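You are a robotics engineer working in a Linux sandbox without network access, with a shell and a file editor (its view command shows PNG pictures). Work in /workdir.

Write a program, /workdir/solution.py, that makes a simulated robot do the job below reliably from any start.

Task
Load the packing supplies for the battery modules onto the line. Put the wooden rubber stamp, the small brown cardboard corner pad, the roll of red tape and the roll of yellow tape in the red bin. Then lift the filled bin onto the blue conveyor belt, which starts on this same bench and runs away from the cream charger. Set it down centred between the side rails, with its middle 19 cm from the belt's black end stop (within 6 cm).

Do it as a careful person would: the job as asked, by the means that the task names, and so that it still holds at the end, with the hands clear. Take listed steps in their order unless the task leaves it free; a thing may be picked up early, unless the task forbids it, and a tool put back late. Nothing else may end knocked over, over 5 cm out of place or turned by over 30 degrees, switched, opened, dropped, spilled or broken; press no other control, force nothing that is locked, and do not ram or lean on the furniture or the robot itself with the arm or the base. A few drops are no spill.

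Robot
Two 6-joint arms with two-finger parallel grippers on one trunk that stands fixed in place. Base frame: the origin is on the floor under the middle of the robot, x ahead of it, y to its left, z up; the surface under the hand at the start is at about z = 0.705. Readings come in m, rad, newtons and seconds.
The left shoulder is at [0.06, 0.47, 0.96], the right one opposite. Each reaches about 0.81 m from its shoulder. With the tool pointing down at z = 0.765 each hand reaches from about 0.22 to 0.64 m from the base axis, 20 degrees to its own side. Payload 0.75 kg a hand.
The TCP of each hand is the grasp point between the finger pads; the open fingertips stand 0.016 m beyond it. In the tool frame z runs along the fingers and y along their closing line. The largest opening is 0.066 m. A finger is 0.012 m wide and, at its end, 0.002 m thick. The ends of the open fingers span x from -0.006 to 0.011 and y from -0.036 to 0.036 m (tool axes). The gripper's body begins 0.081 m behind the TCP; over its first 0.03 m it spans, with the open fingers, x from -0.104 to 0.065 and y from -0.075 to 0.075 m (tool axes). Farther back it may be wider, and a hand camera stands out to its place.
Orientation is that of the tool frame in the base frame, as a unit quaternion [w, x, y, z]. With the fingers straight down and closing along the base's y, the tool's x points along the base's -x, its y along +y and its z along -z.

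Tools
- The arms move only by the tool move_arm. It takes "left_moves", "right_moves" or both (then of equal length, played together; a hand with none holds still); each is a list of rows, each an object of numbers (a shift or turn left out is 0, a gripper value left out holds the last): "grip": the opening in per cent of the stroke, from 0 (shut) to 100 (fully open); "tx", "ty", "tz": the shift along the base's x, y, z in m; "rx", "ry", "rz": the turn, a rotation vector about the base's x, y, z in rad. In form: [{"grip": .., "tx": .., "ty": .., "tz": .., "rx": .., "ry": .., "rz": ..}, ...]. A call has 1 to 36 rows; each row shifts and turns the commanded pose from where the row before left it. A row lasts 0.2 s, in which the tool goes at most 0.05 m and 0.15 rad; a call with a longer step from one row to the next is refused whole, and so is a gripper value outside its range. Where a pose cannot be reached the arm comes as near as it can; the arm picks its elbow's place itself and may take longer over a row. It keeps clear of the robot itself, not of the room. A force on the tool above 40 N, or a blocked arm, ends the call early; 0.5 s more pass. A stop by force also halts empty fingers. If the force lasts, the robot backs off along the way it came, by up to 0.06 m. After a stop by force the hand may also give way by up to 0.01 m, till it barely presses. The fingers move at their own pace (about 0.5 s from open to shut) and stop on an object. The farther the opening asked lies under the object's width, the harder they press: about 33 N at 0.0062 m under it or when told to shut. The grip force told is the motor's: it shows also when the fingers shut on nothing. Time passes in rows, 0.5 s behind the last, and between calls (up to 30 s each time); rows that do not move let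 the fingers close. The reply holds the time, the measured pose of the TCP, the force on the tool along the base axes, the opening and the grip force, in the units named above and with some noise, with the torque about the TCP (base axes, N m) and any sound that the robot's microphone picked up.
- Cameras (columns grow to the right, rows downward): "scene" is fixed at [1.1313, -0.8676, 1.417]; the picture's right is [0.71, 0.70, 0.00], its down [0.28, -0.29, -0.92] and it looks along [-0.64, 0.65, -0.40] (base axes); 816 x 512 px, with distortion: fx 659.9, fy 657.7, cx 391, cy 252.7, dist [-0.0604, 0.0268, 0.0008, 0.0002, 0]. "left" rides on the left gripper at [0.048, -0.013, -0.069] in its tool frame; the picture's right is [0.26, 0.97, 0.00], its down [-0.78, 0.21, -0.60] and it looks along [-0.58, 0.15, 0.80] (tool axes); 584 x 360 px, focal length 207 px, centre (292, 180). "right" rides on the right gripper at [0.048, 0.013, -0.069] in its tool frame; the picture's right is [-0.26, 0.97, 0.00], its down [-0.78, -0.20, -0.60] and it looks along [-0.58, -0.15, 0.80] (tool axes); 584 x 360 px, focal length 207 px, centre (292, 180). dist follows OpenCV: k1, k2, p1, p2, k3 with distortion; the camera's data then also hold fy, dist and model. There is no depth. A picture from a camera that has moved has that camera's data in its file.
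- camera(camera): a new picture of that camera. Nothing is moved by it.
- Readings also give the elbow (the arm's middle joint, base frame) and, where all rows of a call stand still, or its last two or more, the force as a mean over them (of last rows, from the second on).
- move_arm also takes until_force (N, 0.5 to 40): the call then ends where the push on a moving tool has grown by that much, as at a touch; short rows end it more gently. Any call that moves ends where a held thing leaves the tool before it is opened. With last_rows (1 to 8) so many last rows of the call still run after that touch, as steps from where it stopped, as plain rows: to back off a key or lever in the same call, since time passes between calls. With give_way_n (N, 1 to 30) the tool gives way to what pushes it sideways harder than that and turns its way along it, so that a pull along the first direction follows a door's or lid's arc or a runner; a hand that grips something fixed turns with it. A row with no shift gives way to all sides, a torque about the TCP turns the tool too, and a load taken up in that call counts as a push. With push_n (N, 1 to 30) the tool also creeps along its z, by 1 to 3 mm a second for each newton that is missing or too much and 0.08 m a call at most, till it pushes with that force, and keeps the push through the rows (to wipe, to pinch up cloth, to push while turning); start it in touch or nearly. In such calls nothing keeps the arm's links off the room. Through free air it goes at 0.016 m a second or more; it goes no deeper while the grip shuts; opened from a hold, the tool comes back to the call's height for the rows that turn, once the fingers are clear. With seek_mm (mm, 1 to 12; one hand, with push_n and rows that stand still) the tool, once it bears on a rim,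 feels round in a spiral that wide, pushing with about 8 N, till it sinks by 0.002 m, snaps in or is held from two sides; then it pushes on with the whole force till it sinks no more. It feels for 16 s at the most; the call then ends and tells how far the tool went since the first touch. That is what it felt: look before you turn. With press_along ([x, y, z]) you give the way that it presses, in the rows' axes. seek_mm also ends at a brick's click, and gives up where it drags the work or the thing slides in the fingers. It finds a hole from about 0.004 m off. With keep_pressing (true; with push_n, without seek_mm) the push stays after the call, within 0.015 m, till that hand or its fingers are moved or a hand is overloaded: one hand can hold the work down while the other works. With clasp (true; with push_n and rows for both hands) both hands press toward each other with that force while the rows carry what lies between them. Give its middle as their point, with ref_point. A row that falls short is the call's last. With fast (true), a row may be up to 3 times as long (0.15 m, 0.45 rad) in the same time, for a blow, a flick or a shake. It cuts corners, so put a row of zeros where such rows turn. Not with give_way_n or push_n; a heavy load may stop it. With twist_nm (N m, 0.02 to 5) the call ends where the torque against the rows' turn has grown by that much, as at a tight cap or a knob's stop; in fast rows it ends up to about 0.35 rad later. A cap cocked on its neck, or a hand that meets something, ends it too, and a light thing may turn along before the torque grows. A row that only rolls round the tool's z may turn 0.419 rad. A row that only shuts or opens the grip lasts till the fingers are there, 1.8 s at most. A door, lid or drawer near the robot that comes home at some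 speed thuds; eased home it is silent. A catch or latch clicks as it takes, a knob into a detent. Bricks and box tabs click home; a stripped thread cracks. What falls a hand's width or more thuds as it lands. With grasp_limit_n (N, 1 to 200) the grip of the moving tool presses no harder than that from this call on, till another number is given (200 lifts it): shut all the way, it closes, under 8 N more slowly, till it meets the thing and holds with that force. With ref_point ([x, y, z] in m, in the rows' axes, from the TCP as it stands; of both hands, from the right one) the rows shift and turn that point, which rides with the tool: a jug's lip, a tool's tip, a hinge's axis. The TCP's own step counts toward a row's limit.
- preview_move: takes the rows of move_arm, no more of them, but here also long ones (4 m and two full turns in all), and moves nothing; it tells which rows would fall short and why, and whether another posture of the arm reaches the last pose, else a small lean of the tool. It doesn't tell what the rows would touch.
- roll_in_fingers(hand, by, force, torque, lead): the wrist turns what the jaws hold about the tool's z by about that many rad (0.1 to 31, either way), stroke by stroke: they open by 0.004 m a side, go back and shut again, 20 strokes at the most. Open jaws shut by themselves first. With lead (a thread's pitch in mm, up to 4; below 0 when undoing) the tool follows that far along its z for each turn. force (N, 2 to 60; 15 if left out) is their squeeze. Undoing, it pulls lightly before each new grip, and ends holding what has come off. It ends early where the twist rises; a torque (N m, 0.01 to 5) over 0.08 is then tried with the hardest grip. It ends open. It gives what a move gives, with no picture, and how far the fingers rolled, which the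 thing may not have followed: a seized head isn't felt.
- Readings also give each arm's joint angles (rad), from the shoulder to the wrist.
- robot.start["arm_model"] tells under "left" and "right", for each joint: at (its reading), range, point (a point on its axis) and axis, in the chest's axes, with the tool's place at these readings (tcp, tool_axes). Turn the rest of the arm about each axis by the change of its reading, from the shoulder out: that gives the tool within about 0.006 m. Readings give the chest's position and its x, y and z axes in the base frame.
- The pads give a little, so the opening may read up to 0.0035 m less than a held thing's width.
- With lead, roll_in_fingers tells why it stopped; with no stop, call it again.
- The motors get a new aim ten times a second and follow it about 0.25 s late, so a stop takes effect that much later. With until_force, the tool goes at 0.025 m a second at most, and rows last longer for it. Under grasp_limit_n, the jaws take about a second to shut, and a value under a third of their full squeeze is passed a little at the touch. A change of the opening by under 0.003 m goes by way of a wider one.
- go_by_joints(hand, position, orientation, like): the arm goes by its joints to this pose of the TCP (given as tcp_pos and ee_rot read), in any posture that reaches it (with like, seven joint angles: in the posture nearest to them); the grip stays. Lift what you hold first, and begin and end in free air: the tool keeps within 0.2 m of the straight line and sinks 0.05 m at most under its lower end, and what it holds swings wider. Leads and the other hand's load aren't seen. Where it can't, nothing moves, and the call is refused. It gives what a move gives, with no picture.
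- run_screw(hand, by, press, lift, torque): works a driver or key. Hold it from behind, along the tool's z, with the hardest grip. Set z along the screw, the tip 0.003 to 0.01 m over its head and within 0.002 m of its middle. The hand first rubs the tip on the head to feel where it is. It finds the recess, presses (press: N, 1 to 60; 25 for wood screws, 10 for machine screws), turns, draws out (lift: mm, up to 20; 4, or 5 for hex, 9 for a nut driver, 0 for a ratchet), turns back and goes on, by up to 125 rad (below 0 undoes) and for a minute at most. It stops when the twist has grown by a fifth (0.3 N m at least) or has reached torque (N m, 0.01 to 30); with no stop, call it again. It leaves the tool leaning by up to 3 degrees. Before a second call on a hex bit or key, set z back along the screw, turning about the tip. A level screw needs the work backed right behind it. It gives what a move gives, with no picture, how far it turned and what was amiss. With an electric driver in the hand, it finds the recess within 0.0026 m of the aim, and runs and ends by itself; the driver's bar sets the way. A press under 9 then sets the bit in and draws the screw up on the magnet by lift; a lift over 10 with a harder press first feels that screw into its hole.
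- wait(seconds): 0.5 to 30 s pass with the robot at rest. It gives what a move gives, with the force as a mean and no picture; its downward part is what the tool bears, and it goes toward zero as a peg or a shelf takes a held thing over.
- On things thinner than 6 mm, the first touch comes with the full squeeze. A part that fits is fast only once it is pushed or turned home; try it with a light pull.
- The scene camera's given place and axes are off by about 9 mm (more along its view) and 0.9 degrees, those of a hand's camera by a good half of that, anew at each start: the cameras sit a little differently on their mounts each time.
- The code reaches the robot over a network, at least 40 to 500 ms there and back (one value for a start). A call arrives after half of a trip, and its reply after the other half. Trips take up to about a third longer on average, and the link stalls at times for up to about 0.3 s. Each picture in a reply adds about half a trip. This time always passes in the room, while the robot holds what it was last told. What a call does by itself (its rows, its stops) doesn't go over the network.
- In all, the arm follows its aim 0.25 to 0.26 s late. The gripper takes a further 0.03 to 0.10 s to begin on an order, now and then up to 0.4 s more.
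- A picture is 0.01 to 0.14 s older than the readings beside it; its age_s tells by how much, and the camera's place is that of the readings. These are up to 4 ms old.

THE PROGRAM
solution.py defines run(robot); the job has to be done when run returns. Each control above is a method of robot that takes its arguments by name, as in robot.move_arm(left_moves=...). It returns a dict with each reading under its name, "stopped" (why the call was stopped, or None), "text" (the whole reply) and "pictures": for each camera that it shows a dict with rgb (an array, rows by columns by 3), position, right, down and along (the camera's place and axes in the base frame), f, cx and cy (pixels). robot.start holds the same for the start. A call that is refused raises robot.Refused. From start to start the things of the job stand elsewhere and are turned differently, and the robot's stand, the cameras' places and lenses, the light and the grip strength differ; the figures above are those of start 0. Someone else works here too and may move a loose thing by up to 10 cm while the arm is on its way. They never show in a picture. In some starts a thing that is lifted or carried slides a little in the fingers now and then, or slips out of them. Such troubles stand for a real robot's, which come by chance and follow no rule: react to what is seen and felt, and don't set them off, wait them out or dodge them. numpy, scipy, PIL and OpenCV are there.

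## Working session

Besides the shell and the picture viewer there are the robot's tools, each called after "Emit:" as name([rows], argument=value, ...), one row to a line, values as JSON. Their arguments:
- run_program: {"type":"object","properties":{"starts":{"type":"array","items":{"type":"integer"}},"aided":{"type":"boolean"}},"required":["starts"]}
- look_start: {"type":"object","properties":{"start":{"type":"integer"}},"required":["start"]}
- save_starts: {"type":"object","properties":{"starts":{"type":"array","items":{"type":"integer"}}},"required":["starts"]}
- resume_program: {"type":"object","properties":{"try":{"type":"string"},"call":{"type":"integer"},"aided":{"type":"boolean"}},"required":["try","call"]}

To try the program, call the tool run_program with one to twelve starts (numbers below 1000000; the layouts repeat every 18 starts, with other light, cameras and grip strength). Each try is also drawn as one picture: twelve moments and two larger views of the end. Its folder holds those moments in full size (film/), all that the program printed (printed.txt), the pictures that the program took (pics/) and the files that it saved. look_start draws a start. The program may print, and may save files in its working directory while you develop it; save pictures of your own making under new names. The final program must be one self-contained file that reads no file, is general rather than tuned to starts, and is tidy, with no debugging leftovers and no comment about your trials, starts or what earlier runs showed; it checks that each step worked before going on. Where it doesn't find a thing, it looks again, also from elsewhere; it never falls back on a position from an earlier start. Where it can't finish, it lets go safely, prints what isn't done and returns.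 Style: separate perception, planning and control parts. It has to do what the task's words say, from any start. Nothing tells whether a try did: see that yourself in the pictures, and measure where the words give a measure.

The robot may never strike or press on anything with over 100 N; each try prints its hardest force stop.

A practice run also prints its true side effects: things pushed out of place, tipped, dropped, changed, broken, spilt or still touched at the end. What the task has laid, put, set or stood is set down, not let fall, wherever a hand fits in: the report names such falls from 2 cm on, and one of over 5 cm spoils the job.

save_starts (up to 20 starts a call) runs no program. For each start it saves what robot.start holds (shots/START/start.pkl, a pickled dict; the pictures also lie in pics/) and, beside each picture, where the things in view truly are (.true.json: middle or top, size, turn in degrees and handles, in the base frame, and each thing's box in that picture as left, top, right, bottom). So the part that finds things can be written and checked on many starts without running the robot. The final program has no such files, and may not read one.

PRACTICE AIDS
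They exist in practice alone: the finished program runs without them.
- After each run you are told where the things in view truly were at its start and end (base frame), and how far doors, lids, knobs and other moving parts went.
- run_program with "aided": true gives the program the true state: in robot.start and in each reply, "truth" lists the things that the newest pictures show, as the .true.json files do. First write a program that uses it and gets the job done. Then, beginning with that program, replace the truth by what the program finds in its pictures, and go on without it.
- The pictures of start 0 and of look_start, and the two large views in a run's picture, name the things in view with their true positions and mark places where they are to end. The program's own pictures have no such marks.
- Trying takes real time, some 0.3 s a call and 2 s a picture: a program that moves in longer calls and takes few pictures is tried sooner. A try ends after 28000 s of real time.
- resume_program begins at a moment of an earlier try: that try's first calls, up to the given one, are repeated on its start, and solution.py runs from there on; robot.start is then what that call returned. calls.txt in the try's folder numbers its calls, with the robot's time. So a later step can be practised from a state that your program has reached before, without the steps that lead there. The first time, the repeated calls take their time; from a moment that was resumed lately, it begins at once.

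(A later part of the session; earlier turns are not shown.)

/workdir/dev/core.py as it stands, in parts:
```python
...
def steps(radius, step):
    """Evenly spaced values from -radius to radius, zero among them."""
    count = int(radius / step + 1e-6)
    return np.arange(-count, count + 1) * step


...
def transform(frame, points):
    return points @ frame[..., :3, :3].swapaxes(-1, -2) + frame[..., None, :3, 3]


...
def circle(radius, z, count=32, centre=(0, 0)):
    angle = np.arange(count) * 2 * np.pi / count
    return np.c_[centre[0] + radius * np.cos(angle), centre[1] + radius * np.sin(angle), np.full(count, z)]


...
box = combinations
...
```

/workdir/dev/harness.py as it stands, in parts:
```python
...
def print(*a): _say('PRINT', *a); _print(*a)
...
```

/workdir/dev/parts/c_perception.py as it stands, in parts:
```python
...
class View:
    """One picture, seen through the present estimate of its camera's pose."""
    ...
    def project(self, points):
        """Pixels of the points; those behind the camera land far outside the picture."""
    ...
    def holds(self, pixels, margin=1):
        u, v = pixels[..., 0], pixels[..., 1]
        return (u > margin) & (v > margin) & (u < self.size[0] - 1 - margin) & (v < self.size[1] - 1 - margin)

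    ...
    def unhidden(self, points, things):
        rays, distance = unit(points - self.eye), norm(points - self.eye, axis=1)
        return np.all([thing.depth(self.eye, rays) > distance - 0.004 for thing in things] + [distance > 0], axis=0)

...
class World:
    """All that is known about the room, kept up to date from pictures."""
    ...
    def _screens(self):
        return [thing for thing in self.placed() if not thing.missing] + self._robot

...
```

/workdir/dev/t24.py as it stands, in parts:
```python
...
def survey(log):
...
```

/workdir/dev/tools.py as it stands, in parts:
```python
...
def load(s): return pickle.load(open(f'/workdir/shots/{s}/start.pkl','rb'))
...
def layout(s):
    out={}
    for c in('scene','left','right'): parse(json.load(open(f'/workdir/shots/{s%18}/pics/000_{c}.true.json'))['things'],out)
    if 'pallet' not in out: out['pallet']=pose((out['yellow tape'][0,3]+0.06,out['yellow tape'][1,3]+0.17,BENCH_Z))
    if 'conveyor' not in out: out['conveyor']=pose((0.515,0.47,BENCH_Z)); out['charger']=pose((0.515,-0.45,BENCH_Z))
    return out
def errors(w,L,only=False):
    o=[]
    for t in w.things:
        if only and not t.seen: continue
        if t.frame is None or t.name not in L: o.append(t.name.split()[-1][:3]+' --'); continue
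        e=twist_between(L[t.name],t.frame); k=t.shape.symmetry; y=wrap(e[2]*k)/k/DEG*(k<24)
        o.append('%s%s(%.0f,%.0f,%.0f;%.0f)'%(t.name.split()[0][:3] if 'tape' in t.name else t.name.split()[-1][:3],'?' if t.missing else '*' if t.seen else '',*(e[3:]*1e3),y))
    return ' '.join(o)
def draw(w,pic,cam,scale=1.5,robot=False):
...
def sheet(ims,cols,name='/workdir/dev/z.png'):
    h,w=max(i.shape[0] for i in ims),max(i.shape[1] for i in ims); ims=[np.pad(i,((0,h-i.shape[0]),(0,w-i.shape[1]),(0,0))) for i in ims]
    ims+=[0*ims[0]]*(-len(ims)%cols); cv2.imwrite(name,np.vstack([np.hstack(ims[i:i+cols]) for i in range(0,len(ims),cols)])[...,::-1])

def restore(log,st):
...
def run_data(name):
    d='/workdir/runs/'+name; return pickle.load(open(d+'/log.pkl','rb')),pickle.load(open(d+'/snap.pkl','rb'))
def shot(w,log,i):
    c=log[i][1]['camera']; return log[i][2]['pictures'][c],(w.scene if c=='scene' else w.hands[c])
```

```bash
cd /workdir/dev; sleep 560; tail -2 s_new.txt; cat s_old.txt
```

```text
7 5 bin*(7,2,1;0) pal*(8,2,-0;-0) con*(6,3,0;-0) cha*(6,-0,1;-0) sta*(7,2,-0;-0) pad*(8,-1,0;-0) red*(6,1,-0;0) yel*(7,0,1;0) 15s
7 0 bin*(-3,3,0;1) pal*(0,0,-1;1) con*(-7,2,1;1) cha*(6,-2,0;1) sta*(-1,-1,-1;0) pad*(2,-2,-1;1) red*(4,-5,1;-0) yel*(0,0,-1;-0) 17s
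16 33 bin*(2,-5,-2;-1) pal*(4,-9,-2;-0) con*(4,-14,3;-0) cha*(2,-14,1;-0) sta*(2,-9,0;-0) pad*(3,-12,-1;1) red*(-2,-11,0;-0) yel*(3,-10,-0;0) 17s
16 32 bin*(3,0,1;1) pal*(4,-1,-1;1) con*(-0,0,1;1) cha*(7,-4,1;0) sta*(4,-2,0;-0) pad*(5,-3,-1;1) red*(5,-5,0;0) yel*(4,-2,-0;-0) 16s
16 31 bin*(-4,-1,-1;-1) pal*(-10,-6,-2;-3) con*(-4,-2,2;1) cha*(-426,1041,-0;-2) sta*(-10,-5,1;-0) pad*(-15,28,-1;-0) red*(-12,-5,0;-0) yel*(-9,-6,0;-0) 18s
16 30 bin*(5,5,-1;1) pal*(9,2,-1;1) con*(5,-3,3;1) cha*(17,-3,1;1) sta*(9,-0,-1;2) pad*(14,1,-1;0) red*(10,-4,-1;-0) yel*(10,1,0;0) 14s
16 29 bin*(4,-1,-0;-0) pal*(8,-3,-3;0) con*(2,-7,3;0) cha*(3,-5,1;-0) sta*(3,-4,-0;-1) pad*(4,-4,-1;-1) red*(2,-4,-1;-0) yel*(3,-4,0;0) 14s
16 28 bin*(-0,2,0;1) pal*(3,3,-2;1) con*(1,3,2;1) cha*(10,-2,1;1) sta*(2,-1,-0;0) pad*(5,-1,-1;-0) red*(4,-4,-0;-0) yel*(3,-0,0;-0) 18s
16 27 bin*(6,-2,-1;-0) pal*(8,-5,-2;0) con*(11,-7,2;-0) cha*(8,-9,1;0) sta*(6,-6,0;-0) pad*(6,-8,-1;-0) red*(6,-7,0;0) yel*(6,-5,-0;-0) 20s
16 26 bin*(-1,1,-0;0) pal*(1,2,-3;0) con*(-2,-1,3;0) cha*(9,-3,0;1) sta*(-0,-2,0;-1) pad*(5,-1,-1;1) red*(1,-5,0;-0) yel*(0,-2,0;-0) 15s
16 25 bin*(-0,0,1;0) pal*(1,1,-1;0) con*(0,0,2;1) cha*(5,-3,1;0) sta*(1,-2,-0;1) pad*(2,-2,-1;1) red*(3,-4,-0;0) yel*(1,-1,0;-0) 15s
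13 24 bin*(2,0,1;0) pal*(5,-0,-1;1) con*(-3,-1,0;1) cha*(7,-4,1;0) sta*(3,-2,-0;-0) pad*(6,-2,-1;1) red*(4,-5,0;-0) yel*(4,-1,0;0) 15s
13 23 bin*(9,2,1;0) pal*(12,0,-1;-0) con*(11,0,1;-0) cha*(8,-1,1;-0) sta*(9,2,-0;-0) pad*(11,-2,0;-0) red*(8,1,-1;0) yel*(9,0,0;-0) 16s
13 22 bin*(7,5,-1;1) pal*(8,2,-2;1) con*(2,-1,3;0) cha*(16,-2,1;1) sta*(7,0,-1;1) pad*(10,-1,-1;0) red*(10,-5,1;-0) yel*(9,0,-0;0) 18s
13 21 bin*(9,5,2;1) pal*(8,4,-1;0) con*(2,4,1;0) cha*(12,-0,1;1) sta*(4,1,-0;13) pad*(9,2,-1;0) red*(7,-2,0;0) yel*(7,2,-0;0) 12s
13 19 bin*(7,-3,-2;-0) pal*(10,-6,-3;1) con*(4,-12,4;-0) cha*(11,-10,2;0) sta*(7,-8,-0;-1) pad*(10,-9,-1;-0) red*(7,-10,-0;0) yel*(9,-7,-0;0) 14s
13 18 bin*(-2,3,1;1) pal*(0,1,-1;1) con*(-7,2,1;1) cha*(4,-3,1;0) sta*(-0,-1,-0;1) pad*(2,-1,-1;1) red*(2,-4,1;-0) yel*(1,-0,-0;-0) 27s
11 7 bin*(-0,-1,1;0) pal*(0,-1,-3;1) con*(-0,-3,2;0) cha*(5,-6,1;1) sta*(-0,-4,0;1) pad*(1,-4,-1;1) red*(0,-7,1;0) yel*(1,-3,-0;-0) 18s
11 6 bin*(4,4,2;0) pal*(5,3,-1;0) con*(-1,3,-0;0) cha*(8,-2,1;1) sta*(3,1,-0;0) pad*(7,1,-1;1) red*(4,-2,0;-0) yel*(5,2,0;0) 12s
11 4 bin*(6,7,-1;1) pal*(4,3,-1;0) con*(-5,1,2;1) cha*(16,0,1;1) sta*(6,2,-1;2) pad*(10,2,-2;1) red*(11,-3,1;-0) yel*(9,3,-1;0) 16s
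11 17 bin*(7,-7,-1;-1) pal*(9,-10,-2;0) con*(6,-13,3;-0) cha*(9,-14,1;-0) sta*(7,-11,0;0) pad*(9,-11,-1;-0) red*(5,-12,1;-0) yel*(7,-10,-0;0) 15s
11 16 bin*(-6,9,-0;1) pal*(-15,8,-1;1) con*(-11,6,2;0) cha*(2,8,-0;1) sta*(-3,6,-0;1) pad*(-3,7,-1;1) red*(-2,5,0;0) yel*(-3,7,-0;0) 20s
11 14 bin*(5,-0,1;0) pal*(6,0,-1;1) con*(3,0,1;1) cha*(8,-2,1;0) sta*(6,-1,0;-0) pad*(7,-1,-2;1) red*(7,-3,0;0) yel*(6,-1,0;0) 18s
11 13 bin*(-4,2,-0;-0) pal*(1,2,-4;-0) con*(3,-4,3;-1) cha*(-3,-4,1;-0) sta*(-4,-1,0;-0) pad*(-4,-2,-1;-1) red*(-5,-3,1;-0) yel*(-3,-1,-0;0) 17s
11 12 bin*(4,6,-1;1) pal*(10,5,-2;1) con*(6,0,4;0) cha*(14,0,1;1) sta*(8,2,-0;2) pad*(11,3,-1;1) red*(9,-2,0;-0) yel*(9,3,0;-0) 14s
11 10 bin*(3,-5,0;1) pal*(2,-6,-3;0) con*(1,-8,2;0) cha*(9,-11,0;1) sta*(1,-9,1;-1) pad*(4,-9,-1;-1) red*(1,-12,1;-0) yel*(2,-8,-0;0) 18s
10 9 bin*(4,-3,-1;-1) pal*(3,-4,-2;-1) con*(9,-9,2;-1) cha*(-1,-11,1;-1) sta*(0,-6,0;-0) pad*(0,-8,-1;-1) red*(-1,-6,0;0) yel*(1,-6,-0;-0) 18s
10 2 bin*(-3,-9,-0;0) pal*(0,-11,-2;0) con*(1,-15,3;0) cha*(3,-15,1;0) sta*(-1,-12,-0;-2) pad*(1,-15,-1;1) red*(-1,-14,-0;0) yel*(-1,-12,-0;0) 13s
10 15 bin*(-3,-4,1;-1) pal*(-1,-5,-2;-0) con*(1,-6,1;-0) cha*(-4,-8,0;-0) sta*(-4,-5,-0;-1) pad*(-3,-6,-1;1) red*(-6,-7,0;-0) yel*(-3,-5,-0;-0) 16s
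8 8 bin*(3,-1,-0;1) pal*(5,-1,-2;0) con*(3,-3,2;0) cha*(9,-3,1;0) sta*(4,-3,0;-0) pad*(6,-1,-0;1) red*(5,-5,0;-0) yel*(4,-3,0;0) 19s
8 3 bin*(-2,8,1;0) pal*(3,8,-1;1) con*(-5,8,-0;0) cha*(6,5,1;0) sta*(2,6,-0;-0) pad*(5,6,-1;0) red*(3,3,0;0) yel*(2,6,0;0) 18s
8 11 bin*(1,1,1;0) pal*(4,0,-2;0) con*(-3,-1,2;0) cha*(1,-3,0;-0) sta*(-0,-2,-0;0) pad*(1,-2,-0;-0) red*(-1,-2,0;-0) yel*(1,-1,0;0) 15s
8 1 bin*(1,-3,0;-0) pal*(3,-3,-1;1) con*(-1,-4,1;0) cha*(9,-6,1;0) sta*(3,-5,-0;-2) pad*(7,-3,-0;-1) red*(5,-7,-1;-0) yel*(4,-5,0;0) 15s
7 5 bin*(3,1,1;1) pal*(-2,0,0;-0) con*(3,1,-0;-0) cha*(2,-0,1;-0) sta*(4,1,-0;-0) pad*(3,-2,-1;-0) red*(2,1,0;-0) yel*(3,-1,0;0) 13s
7 0 bin*(-1,2,0;1) pal*(2,0,-1;1) con*(-6,-1,1;1) cha*(7,-3,1;1) sta*(1,-1,-0;0) pad*(3,-2,-1;1) red*(4,-5,1;-0) yel*(2,-0,-0;-0) 15s
```

```bash
cd /workdir/dev; export OMP_NUM_THREADS=1; cat > t25.py <<'E'
import sys; sys.argv=['x','core']
from t24 import *
from tools import *
ims=[]
for run,s in((10,9),(11,7),(16,31)):
    log=pickle.load(open(f'/workdir/runs/{run:03d}_start{s}/log.pkl','rb')); L=layout(s); old=World.digest; n=[0]
    def dg(w,p,c,f=None):
        r=old(w,p,c,f); print(s,getattr(c,'side','scene'),errors(w,L).split(' sta')[0]); n[0]+=1
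        if n[0]==11: ims.append(draw(w,p,c,3.0)[300:1000,1150:1950])
        return r
    World.digest=dg; survey(log); World.digest=old
sheet(ims,3)
E
python t25.py | grep -v right
```

```text
9 scene bin*(28,26,0;-2) pal*(28,49,-0;-2) con*(62,23,-0;-1) cha --
9 left bin*(22,27,0;-1) pal*(23,51,0;-2) con*(55,27,-0;-1) cha --
9 left bin*(21,24,0;-2) pal*(22,46,0;-2) con*(54,21,-0;-1) cha --
9 left bin*(21,16,0;-2) pal*(23,37,-0;-2) con*(52,11,-0;-2) cha*(10,41,-0;-2)
9 left bin*(18,14,-0;-2) pal*(21,36,0;-2) con*(49,9,-0;-2) cha(9,40,-0;-1)
9 scene bin*(16,4,-0;-1) pal*(15,-1,-0;-1) con*(47,-1,1;-1) cha*(1,-6,0;-4)
9 left bin*(20,1,0;-2) pal*(16,-1,-1;-1) con*(48,-6,1;-2) cha(2,-6,0;-4)
9 left bin*(16,2,1;-2) pal*(14,-1,-1;-1) con*(44,-5,1;-1) cha(1,-6,0;-4)
9 left bin*(14,-3,0;-2) pal*(12,-7,-1;-1) con*(40,-11,1;-2) cha*(3,-10,-0;-2)
9 left bin*(11,-3,0;-1) pal*(13,-6,-1;-1) con*(40,-10,1;-2) cha(3,-9,-0;-2)
9 scene bin*(12,-3,0;-1) pal*(12,-7,-1;-1) con*(39,-12,1;-2) cha*(0,-12,1;-2)
7 scene bin*(1,24,-0;-1) pal*(2,17,-0;-1) con -- cha*(-3,14,0;-1)
7 left bin*(-4,-3,1;-1) pal*(-4,-1,-1;-0) con -- cha(-4,-6,0;-0)
7 left bin*(-7,-4,1;-1) pal*(-6,-2,-1;-0) con -- cha(-5,-7,0;-0)
7 left bin*(-5,-6,1;-1) pal*(-4,-4,-1;-0) con*(6,-16,-0;-0) cha*(-4,-9,0;-0)
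7 left bin*(-5,-6,1;-1) pal(-4,-4,-1;-0) con*(6,-16,0;-0) cha(-4,-9,0;-0)
7 scene bin*(0,2,1;-1) pal*(0,0,-1;0) con*(2,9,0;-1) cha*(2,-4,0;-0)
7 left bin*(3,-4,0;-0) pal*(3,-2,-2;0) con*(5,-3,1;0) cha(5,-9,0;-0)
7 left bin*(-1,-5,0;-0) pal*(-1,-3,-2;0) con*(-2,-5,1;0) cha(3,-10,0;0)
7 left bin*(-2,-5,1;-1) pal*(-1,-2,-2;-0) con*(1,-4,1;0) cha*(3,-10,1;-0)
7 left bin*(-4,-7,0;0) pal(-3,-4,-3;0) con*(-3,-6,1;0) cha(2,-12,1;0)
7 scene bin*(-1,-1,0;0) pal*(-0,-0,-2;0) con*(-26,-1,1;1) cha*(6,-5,0;0)
31 scene bin*(-17,25,0;1) pal*(-17,20,-0;1) con -- cha --
31 left bin*(-7,16,0;1) pal(-7,12,-0;1) con -- cha --
31 left bin*(-1,14,0;1) pal*(-0,10,-0;0) con -- cha --
31 left bin*(5,9,1;0) pal*(5,11,-1;0) con*(12,4,0;-0) cha*(9,4,-0;0)
31 left bin*(5,9,1;0) pal(5,10,-1;0) con*(12,3,-0;-0) cha(9,4,-0;0)
31 scene bin*(-1,7,1;-0) pal*(-1,4,-2;-0) con*(19,14,-0;-1) cha*(-6,-3,1;-3)
31 left bin*(10,-0,1;-0) pal*(9,1,-2;-1) con*(30,1,0;-0) cha*(6,-5,1;-0)
31 left bin*(6,3,1;-0) pal*(6,4,-2;-0) con*(25,4,-0;-0) cha(3,-2,1;-1)
31 left bin*(7,-0,1;-1) pal*(6,1,-2;-1) con*(25,2,-0;-1) cha*(3,-5,1;-0)
31 left bin*(8,0,1;-1) pal*(7,2,-2;-1) con*(26,2,-0;-1) cha(4,-4,1;-0)
31 scene bin*(4,1,1;-1) pal*(5,1,-2;-1) con*(26,1,-0;-1) cha*(-1,-4,0;-1)
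```

View /workdir/dev/z.png

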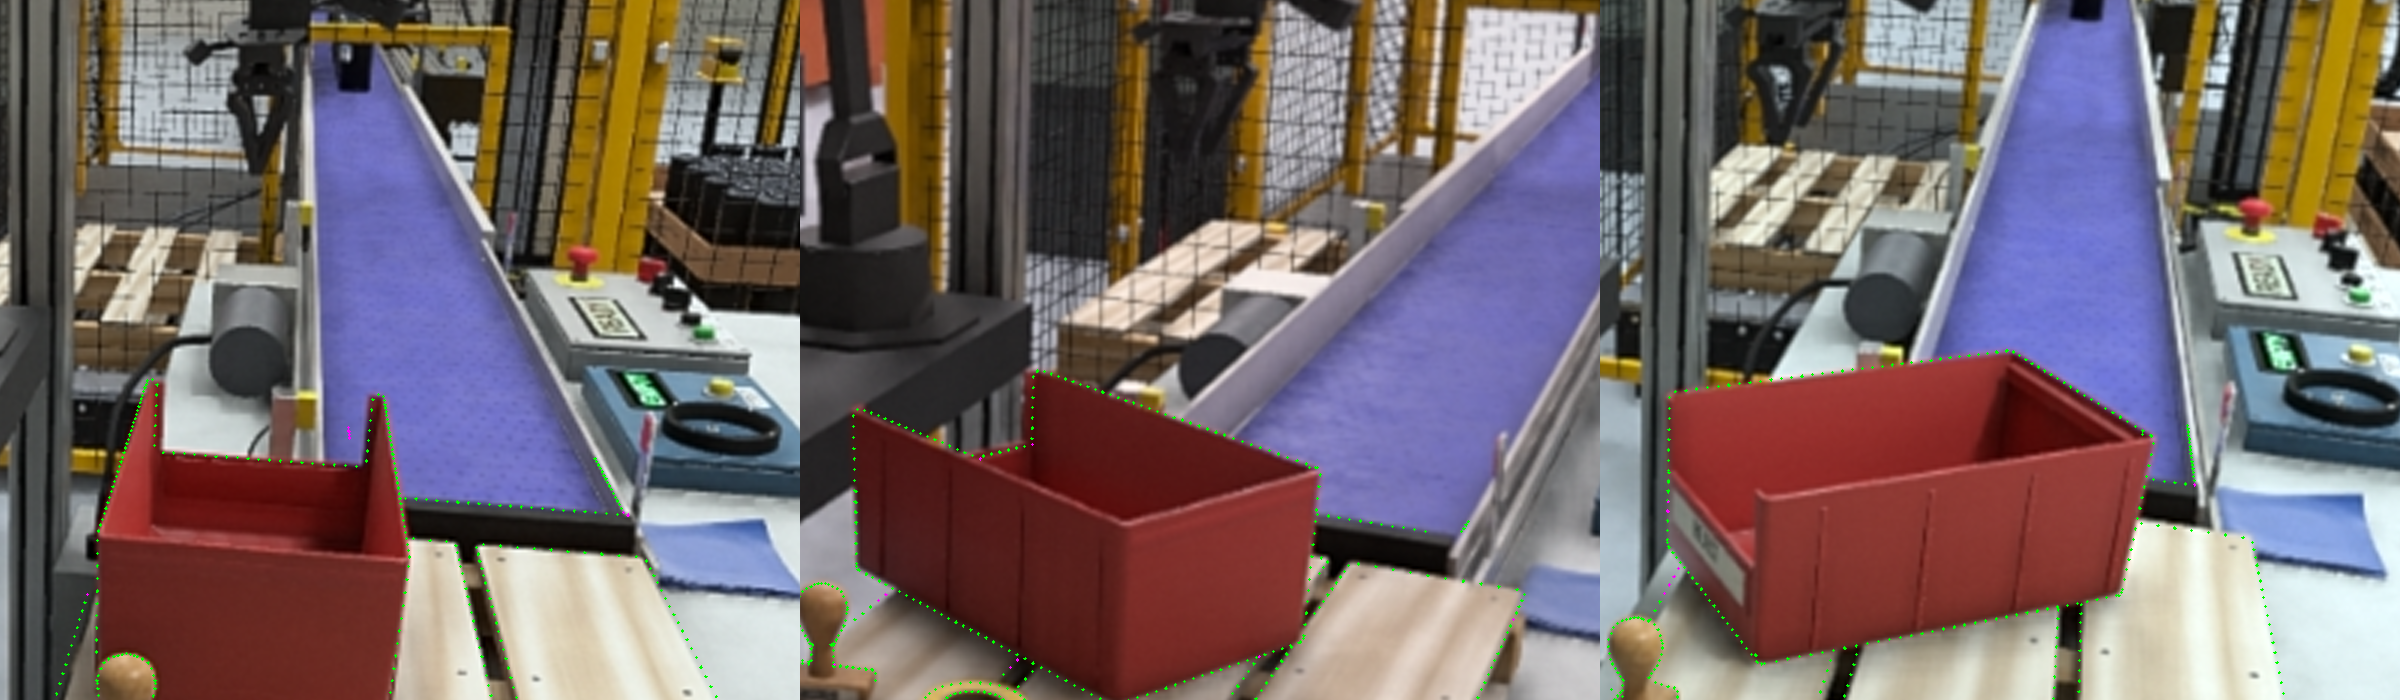

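```bash
cd /workdir/dev; export OMP_NUM_THREADS=1; cat > t26.py <<'E'
from tools import *
import glob
ims=[]
for name in ['016_start25','016_start27','016_start30','016_start33','013_start18','013_start22']:
    log,snap=run_data(name); keys=sorted(snap)
    pick=[k for k in keys if log[k][1]['camera']=='scene'][3]; lefts=[k for k in keys if log[k][1]['camera']=='left']
    for k in (pick,lefts[-1]):
        w=restore(log,snap[k]); pic,cam=shot(w,log,k); v=View(pic,cam); sc=2 if cam is w.scene else 1.5
        im=cv2.resize(pic['rgb'],None,fx=sc,fy=sc,interpolation=cv2.INTER_CUBIC)
        eye=transform(inv(w.conveyor.frame),v.eye[None])[0]
        ys=np.arange(-0.17,0.6,0.02)
        near=(-0.11,0.055) if eye[0]>-0.11 else (-0.118,0.118); far=(0.11,0.055) if eye[0]<0.11 else (0.118,0.075)
        for x,z in(near,far):
            q=v.project(transform(w.conveyor.frame,np.c_[x+0*ys,ys,z+0*ys]))
            for p,y in zip(q,ys):
                if v.holds(p): cv2.circle(im,tuple(np.round(((p+.5)*sc-.5)*8).astype(int)),9,(0,255,0) if y<0.3 else (255,255,0),-1,shift=3)
        P=transform(w.conveyor.frame,box(steps(0.08,0.04),np.arange(-0.15,0.4,0.05),[0.055])); q=v.project(P); ok=v.holds(q)&v.unhidden(P,[t for t in w._screens() if t is not w.conveyor]); q=q[ok].astype(int)
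        b=np.log(v.colour[2]/v.colour[1])[q[:,1],q[:,0]]
        print(name,log[k][1]['camera'],eye.round(2),np.percentile(b,[10,50,90]).round(2))
        if cam is w.scene:
            c=(v.project(transform(w.conveyor.frame,np.array([[0,0.15,0.055]])))[0]*sc).astype(int); im=im[max(0,c[1]-200):c[1]+200,max(0,c[0]-300):c[0]+300]
        ims.append(im)
sheet(ims[::2],3); sheet([cv2.resize(i,None,fx=.75,fy=.75,interpolation=cv2.INTER_AREA) for i in ims[1::2]],3,'/workdir/dev/z2.png')
E
python t26.py
```

```text
016_start25 scene [ 0.67 -0.1   0.64] [0.59 0.64 0.68]
016_start25 left [-0.18 -0.04  0.39] [0.47 0.51 0.55]
016_start27 scene [ 0.56 -1.28  0.7 ] [0.33 0.45 0.5 ]
016_start27 left [-0.26 -0.03  0.4 ] [0.3  0.39 0.69]
016_start30 scene [0.69 0.03 0.53] [0.62 0.66 0.68]
016_start30 left [-0.19 -0.04  0.4 ] [0.49 0.55 0.57]
016_start33 scene [ 0.46 -1.38  0.65] [0.46 0.48 0.49]
016_start33 left [-0.23 -0.1   0.36] [0.49 0.51 0.55]
013_start18 scene [ 0.62 -1.43  0.54] [0.29 0.38 0.42]Traceback (most recent call last):
  File "/workdir/dev/t26.py", line 19, in <module>
    print(name,log[k][1]['camera'],eye.round(2),np.percentile(b,[10,50,90]).round(2))
                                                ~~~~~~~~~~~~~^^^^^^^^^^^^^^
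    return _quantile_unchecked(
        a, q, axis, out, overwrite_input, method, keepdims, weights)
    return _ureduce(a,
                    func=_quantile_ureduce_func,
    ...<5 lines>...
                    overwrite_input=overwrite_input,
                    method=method)
    r = func(a, **kwargs)
    result = _quantile(arr,
                       quantiles=q,
    ...<2 lines>...
                       out=out,
                       weights=wgt)
    slices_having_nans = np.isnan(arr[-1, ...])
                                  ~~~^^^^^^^^^
IndexError: index -1 is out of bounds for axis 0 with size 0
```

View /workdir/dev/z.png

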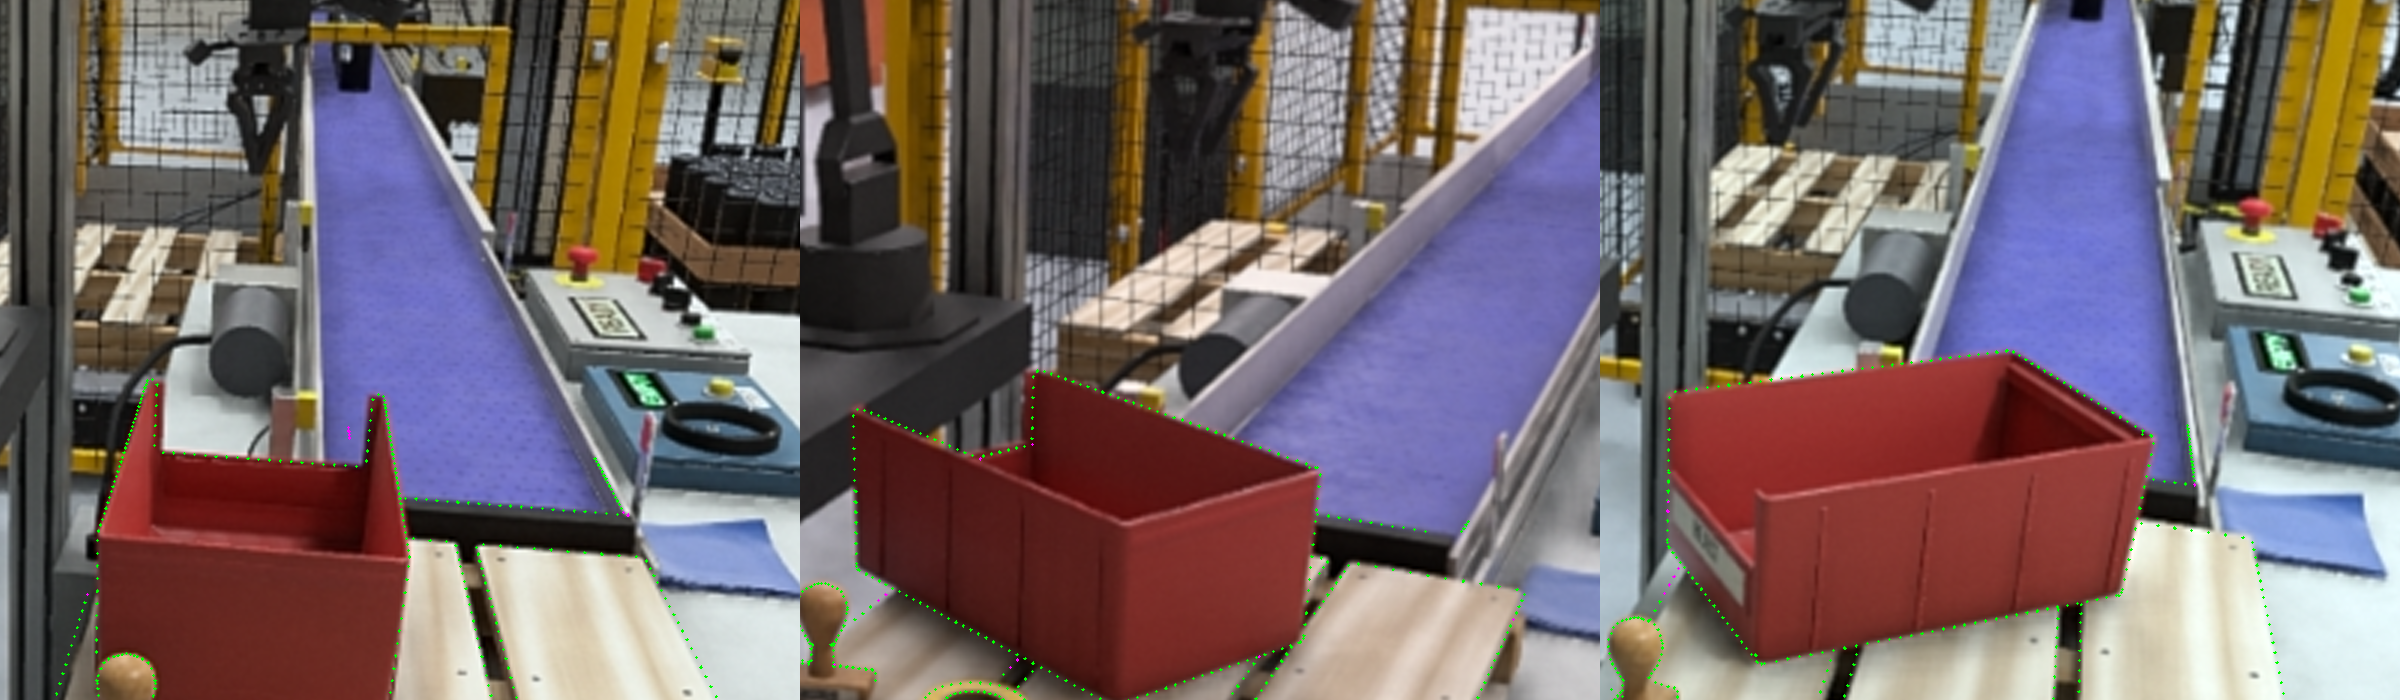

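View /workdir/dev/z2.png

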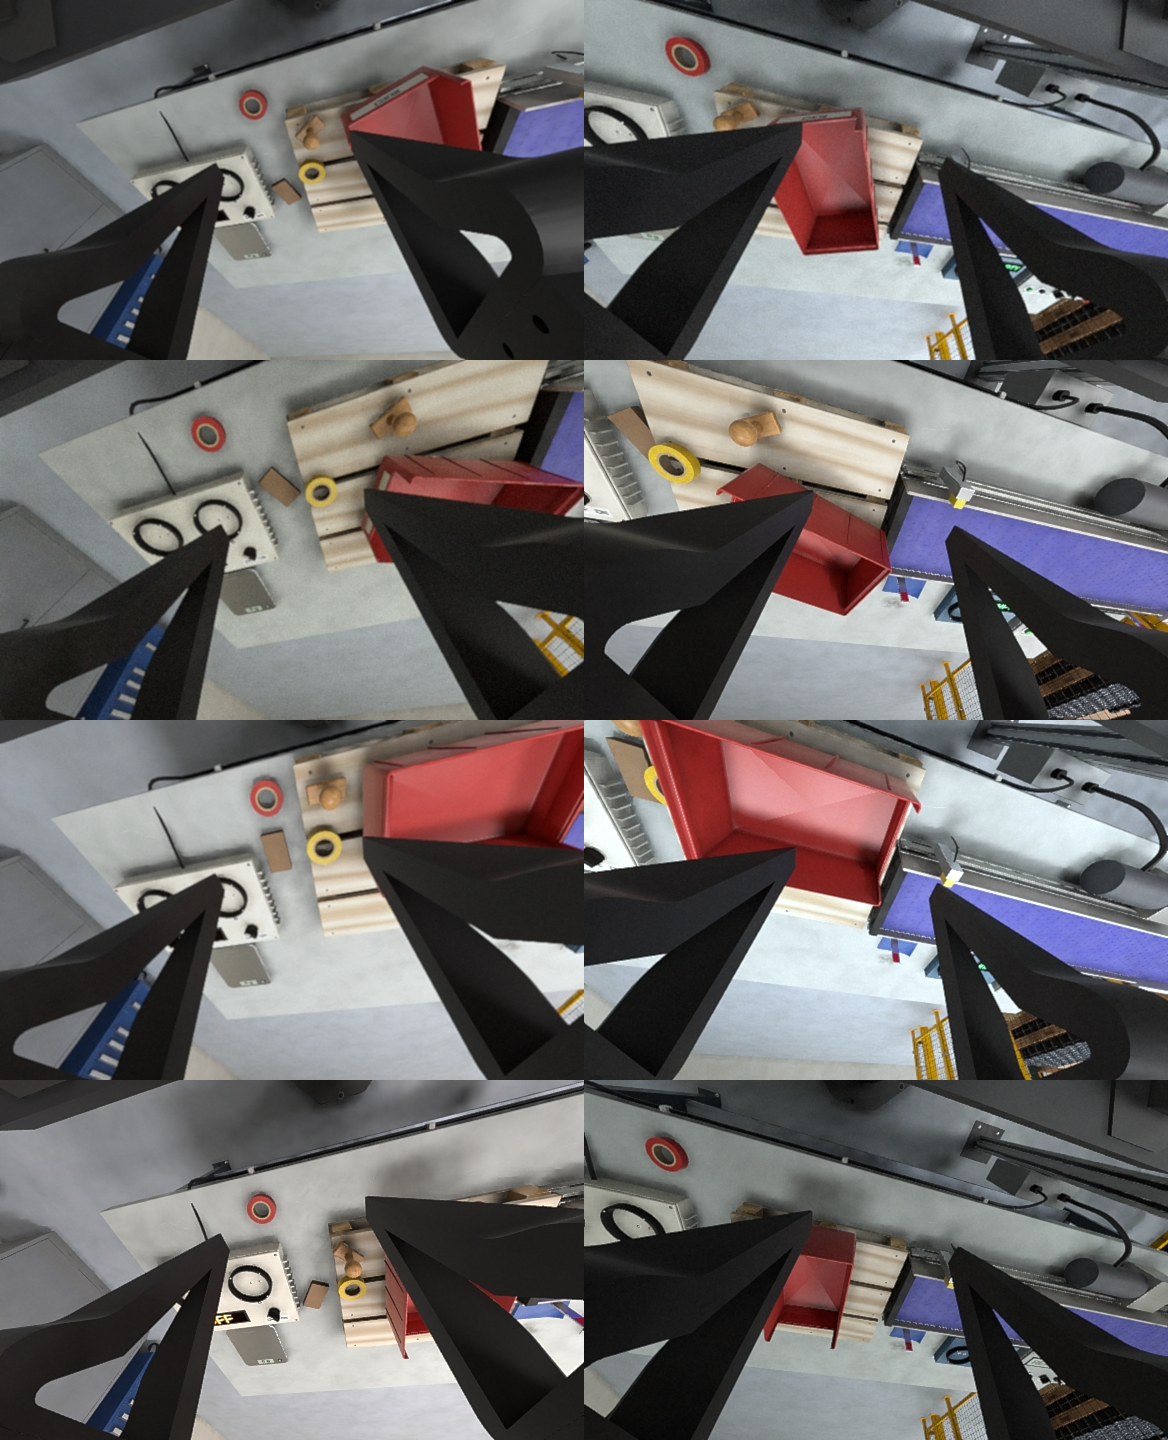

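```bash
cd /workdir/dev; export OMP_NUM_THREADS=1; sed -i 's/np.percentile(b,\[10,50,90\]).round(2))/len(b) and np.percentile(b,[10,50,90]).round(2))/; s/in (pick,lefts\[-1\])/in (pick,lefts[-2])/' t26.py; python t26.py | tail -4
```

```text
013_start18 scene [ 0.62 -1.43  0.54] [0.29 0.38 0.42]
013_start18 left [-0.21 -0.47  0.23] 0
013_start22 scene [ 0.62 -0.84  0.57] [0.47 0.5  0.53]
013_start22 left [-0.04 -0.06  0.36] [0.46 0.53 0.56]
```

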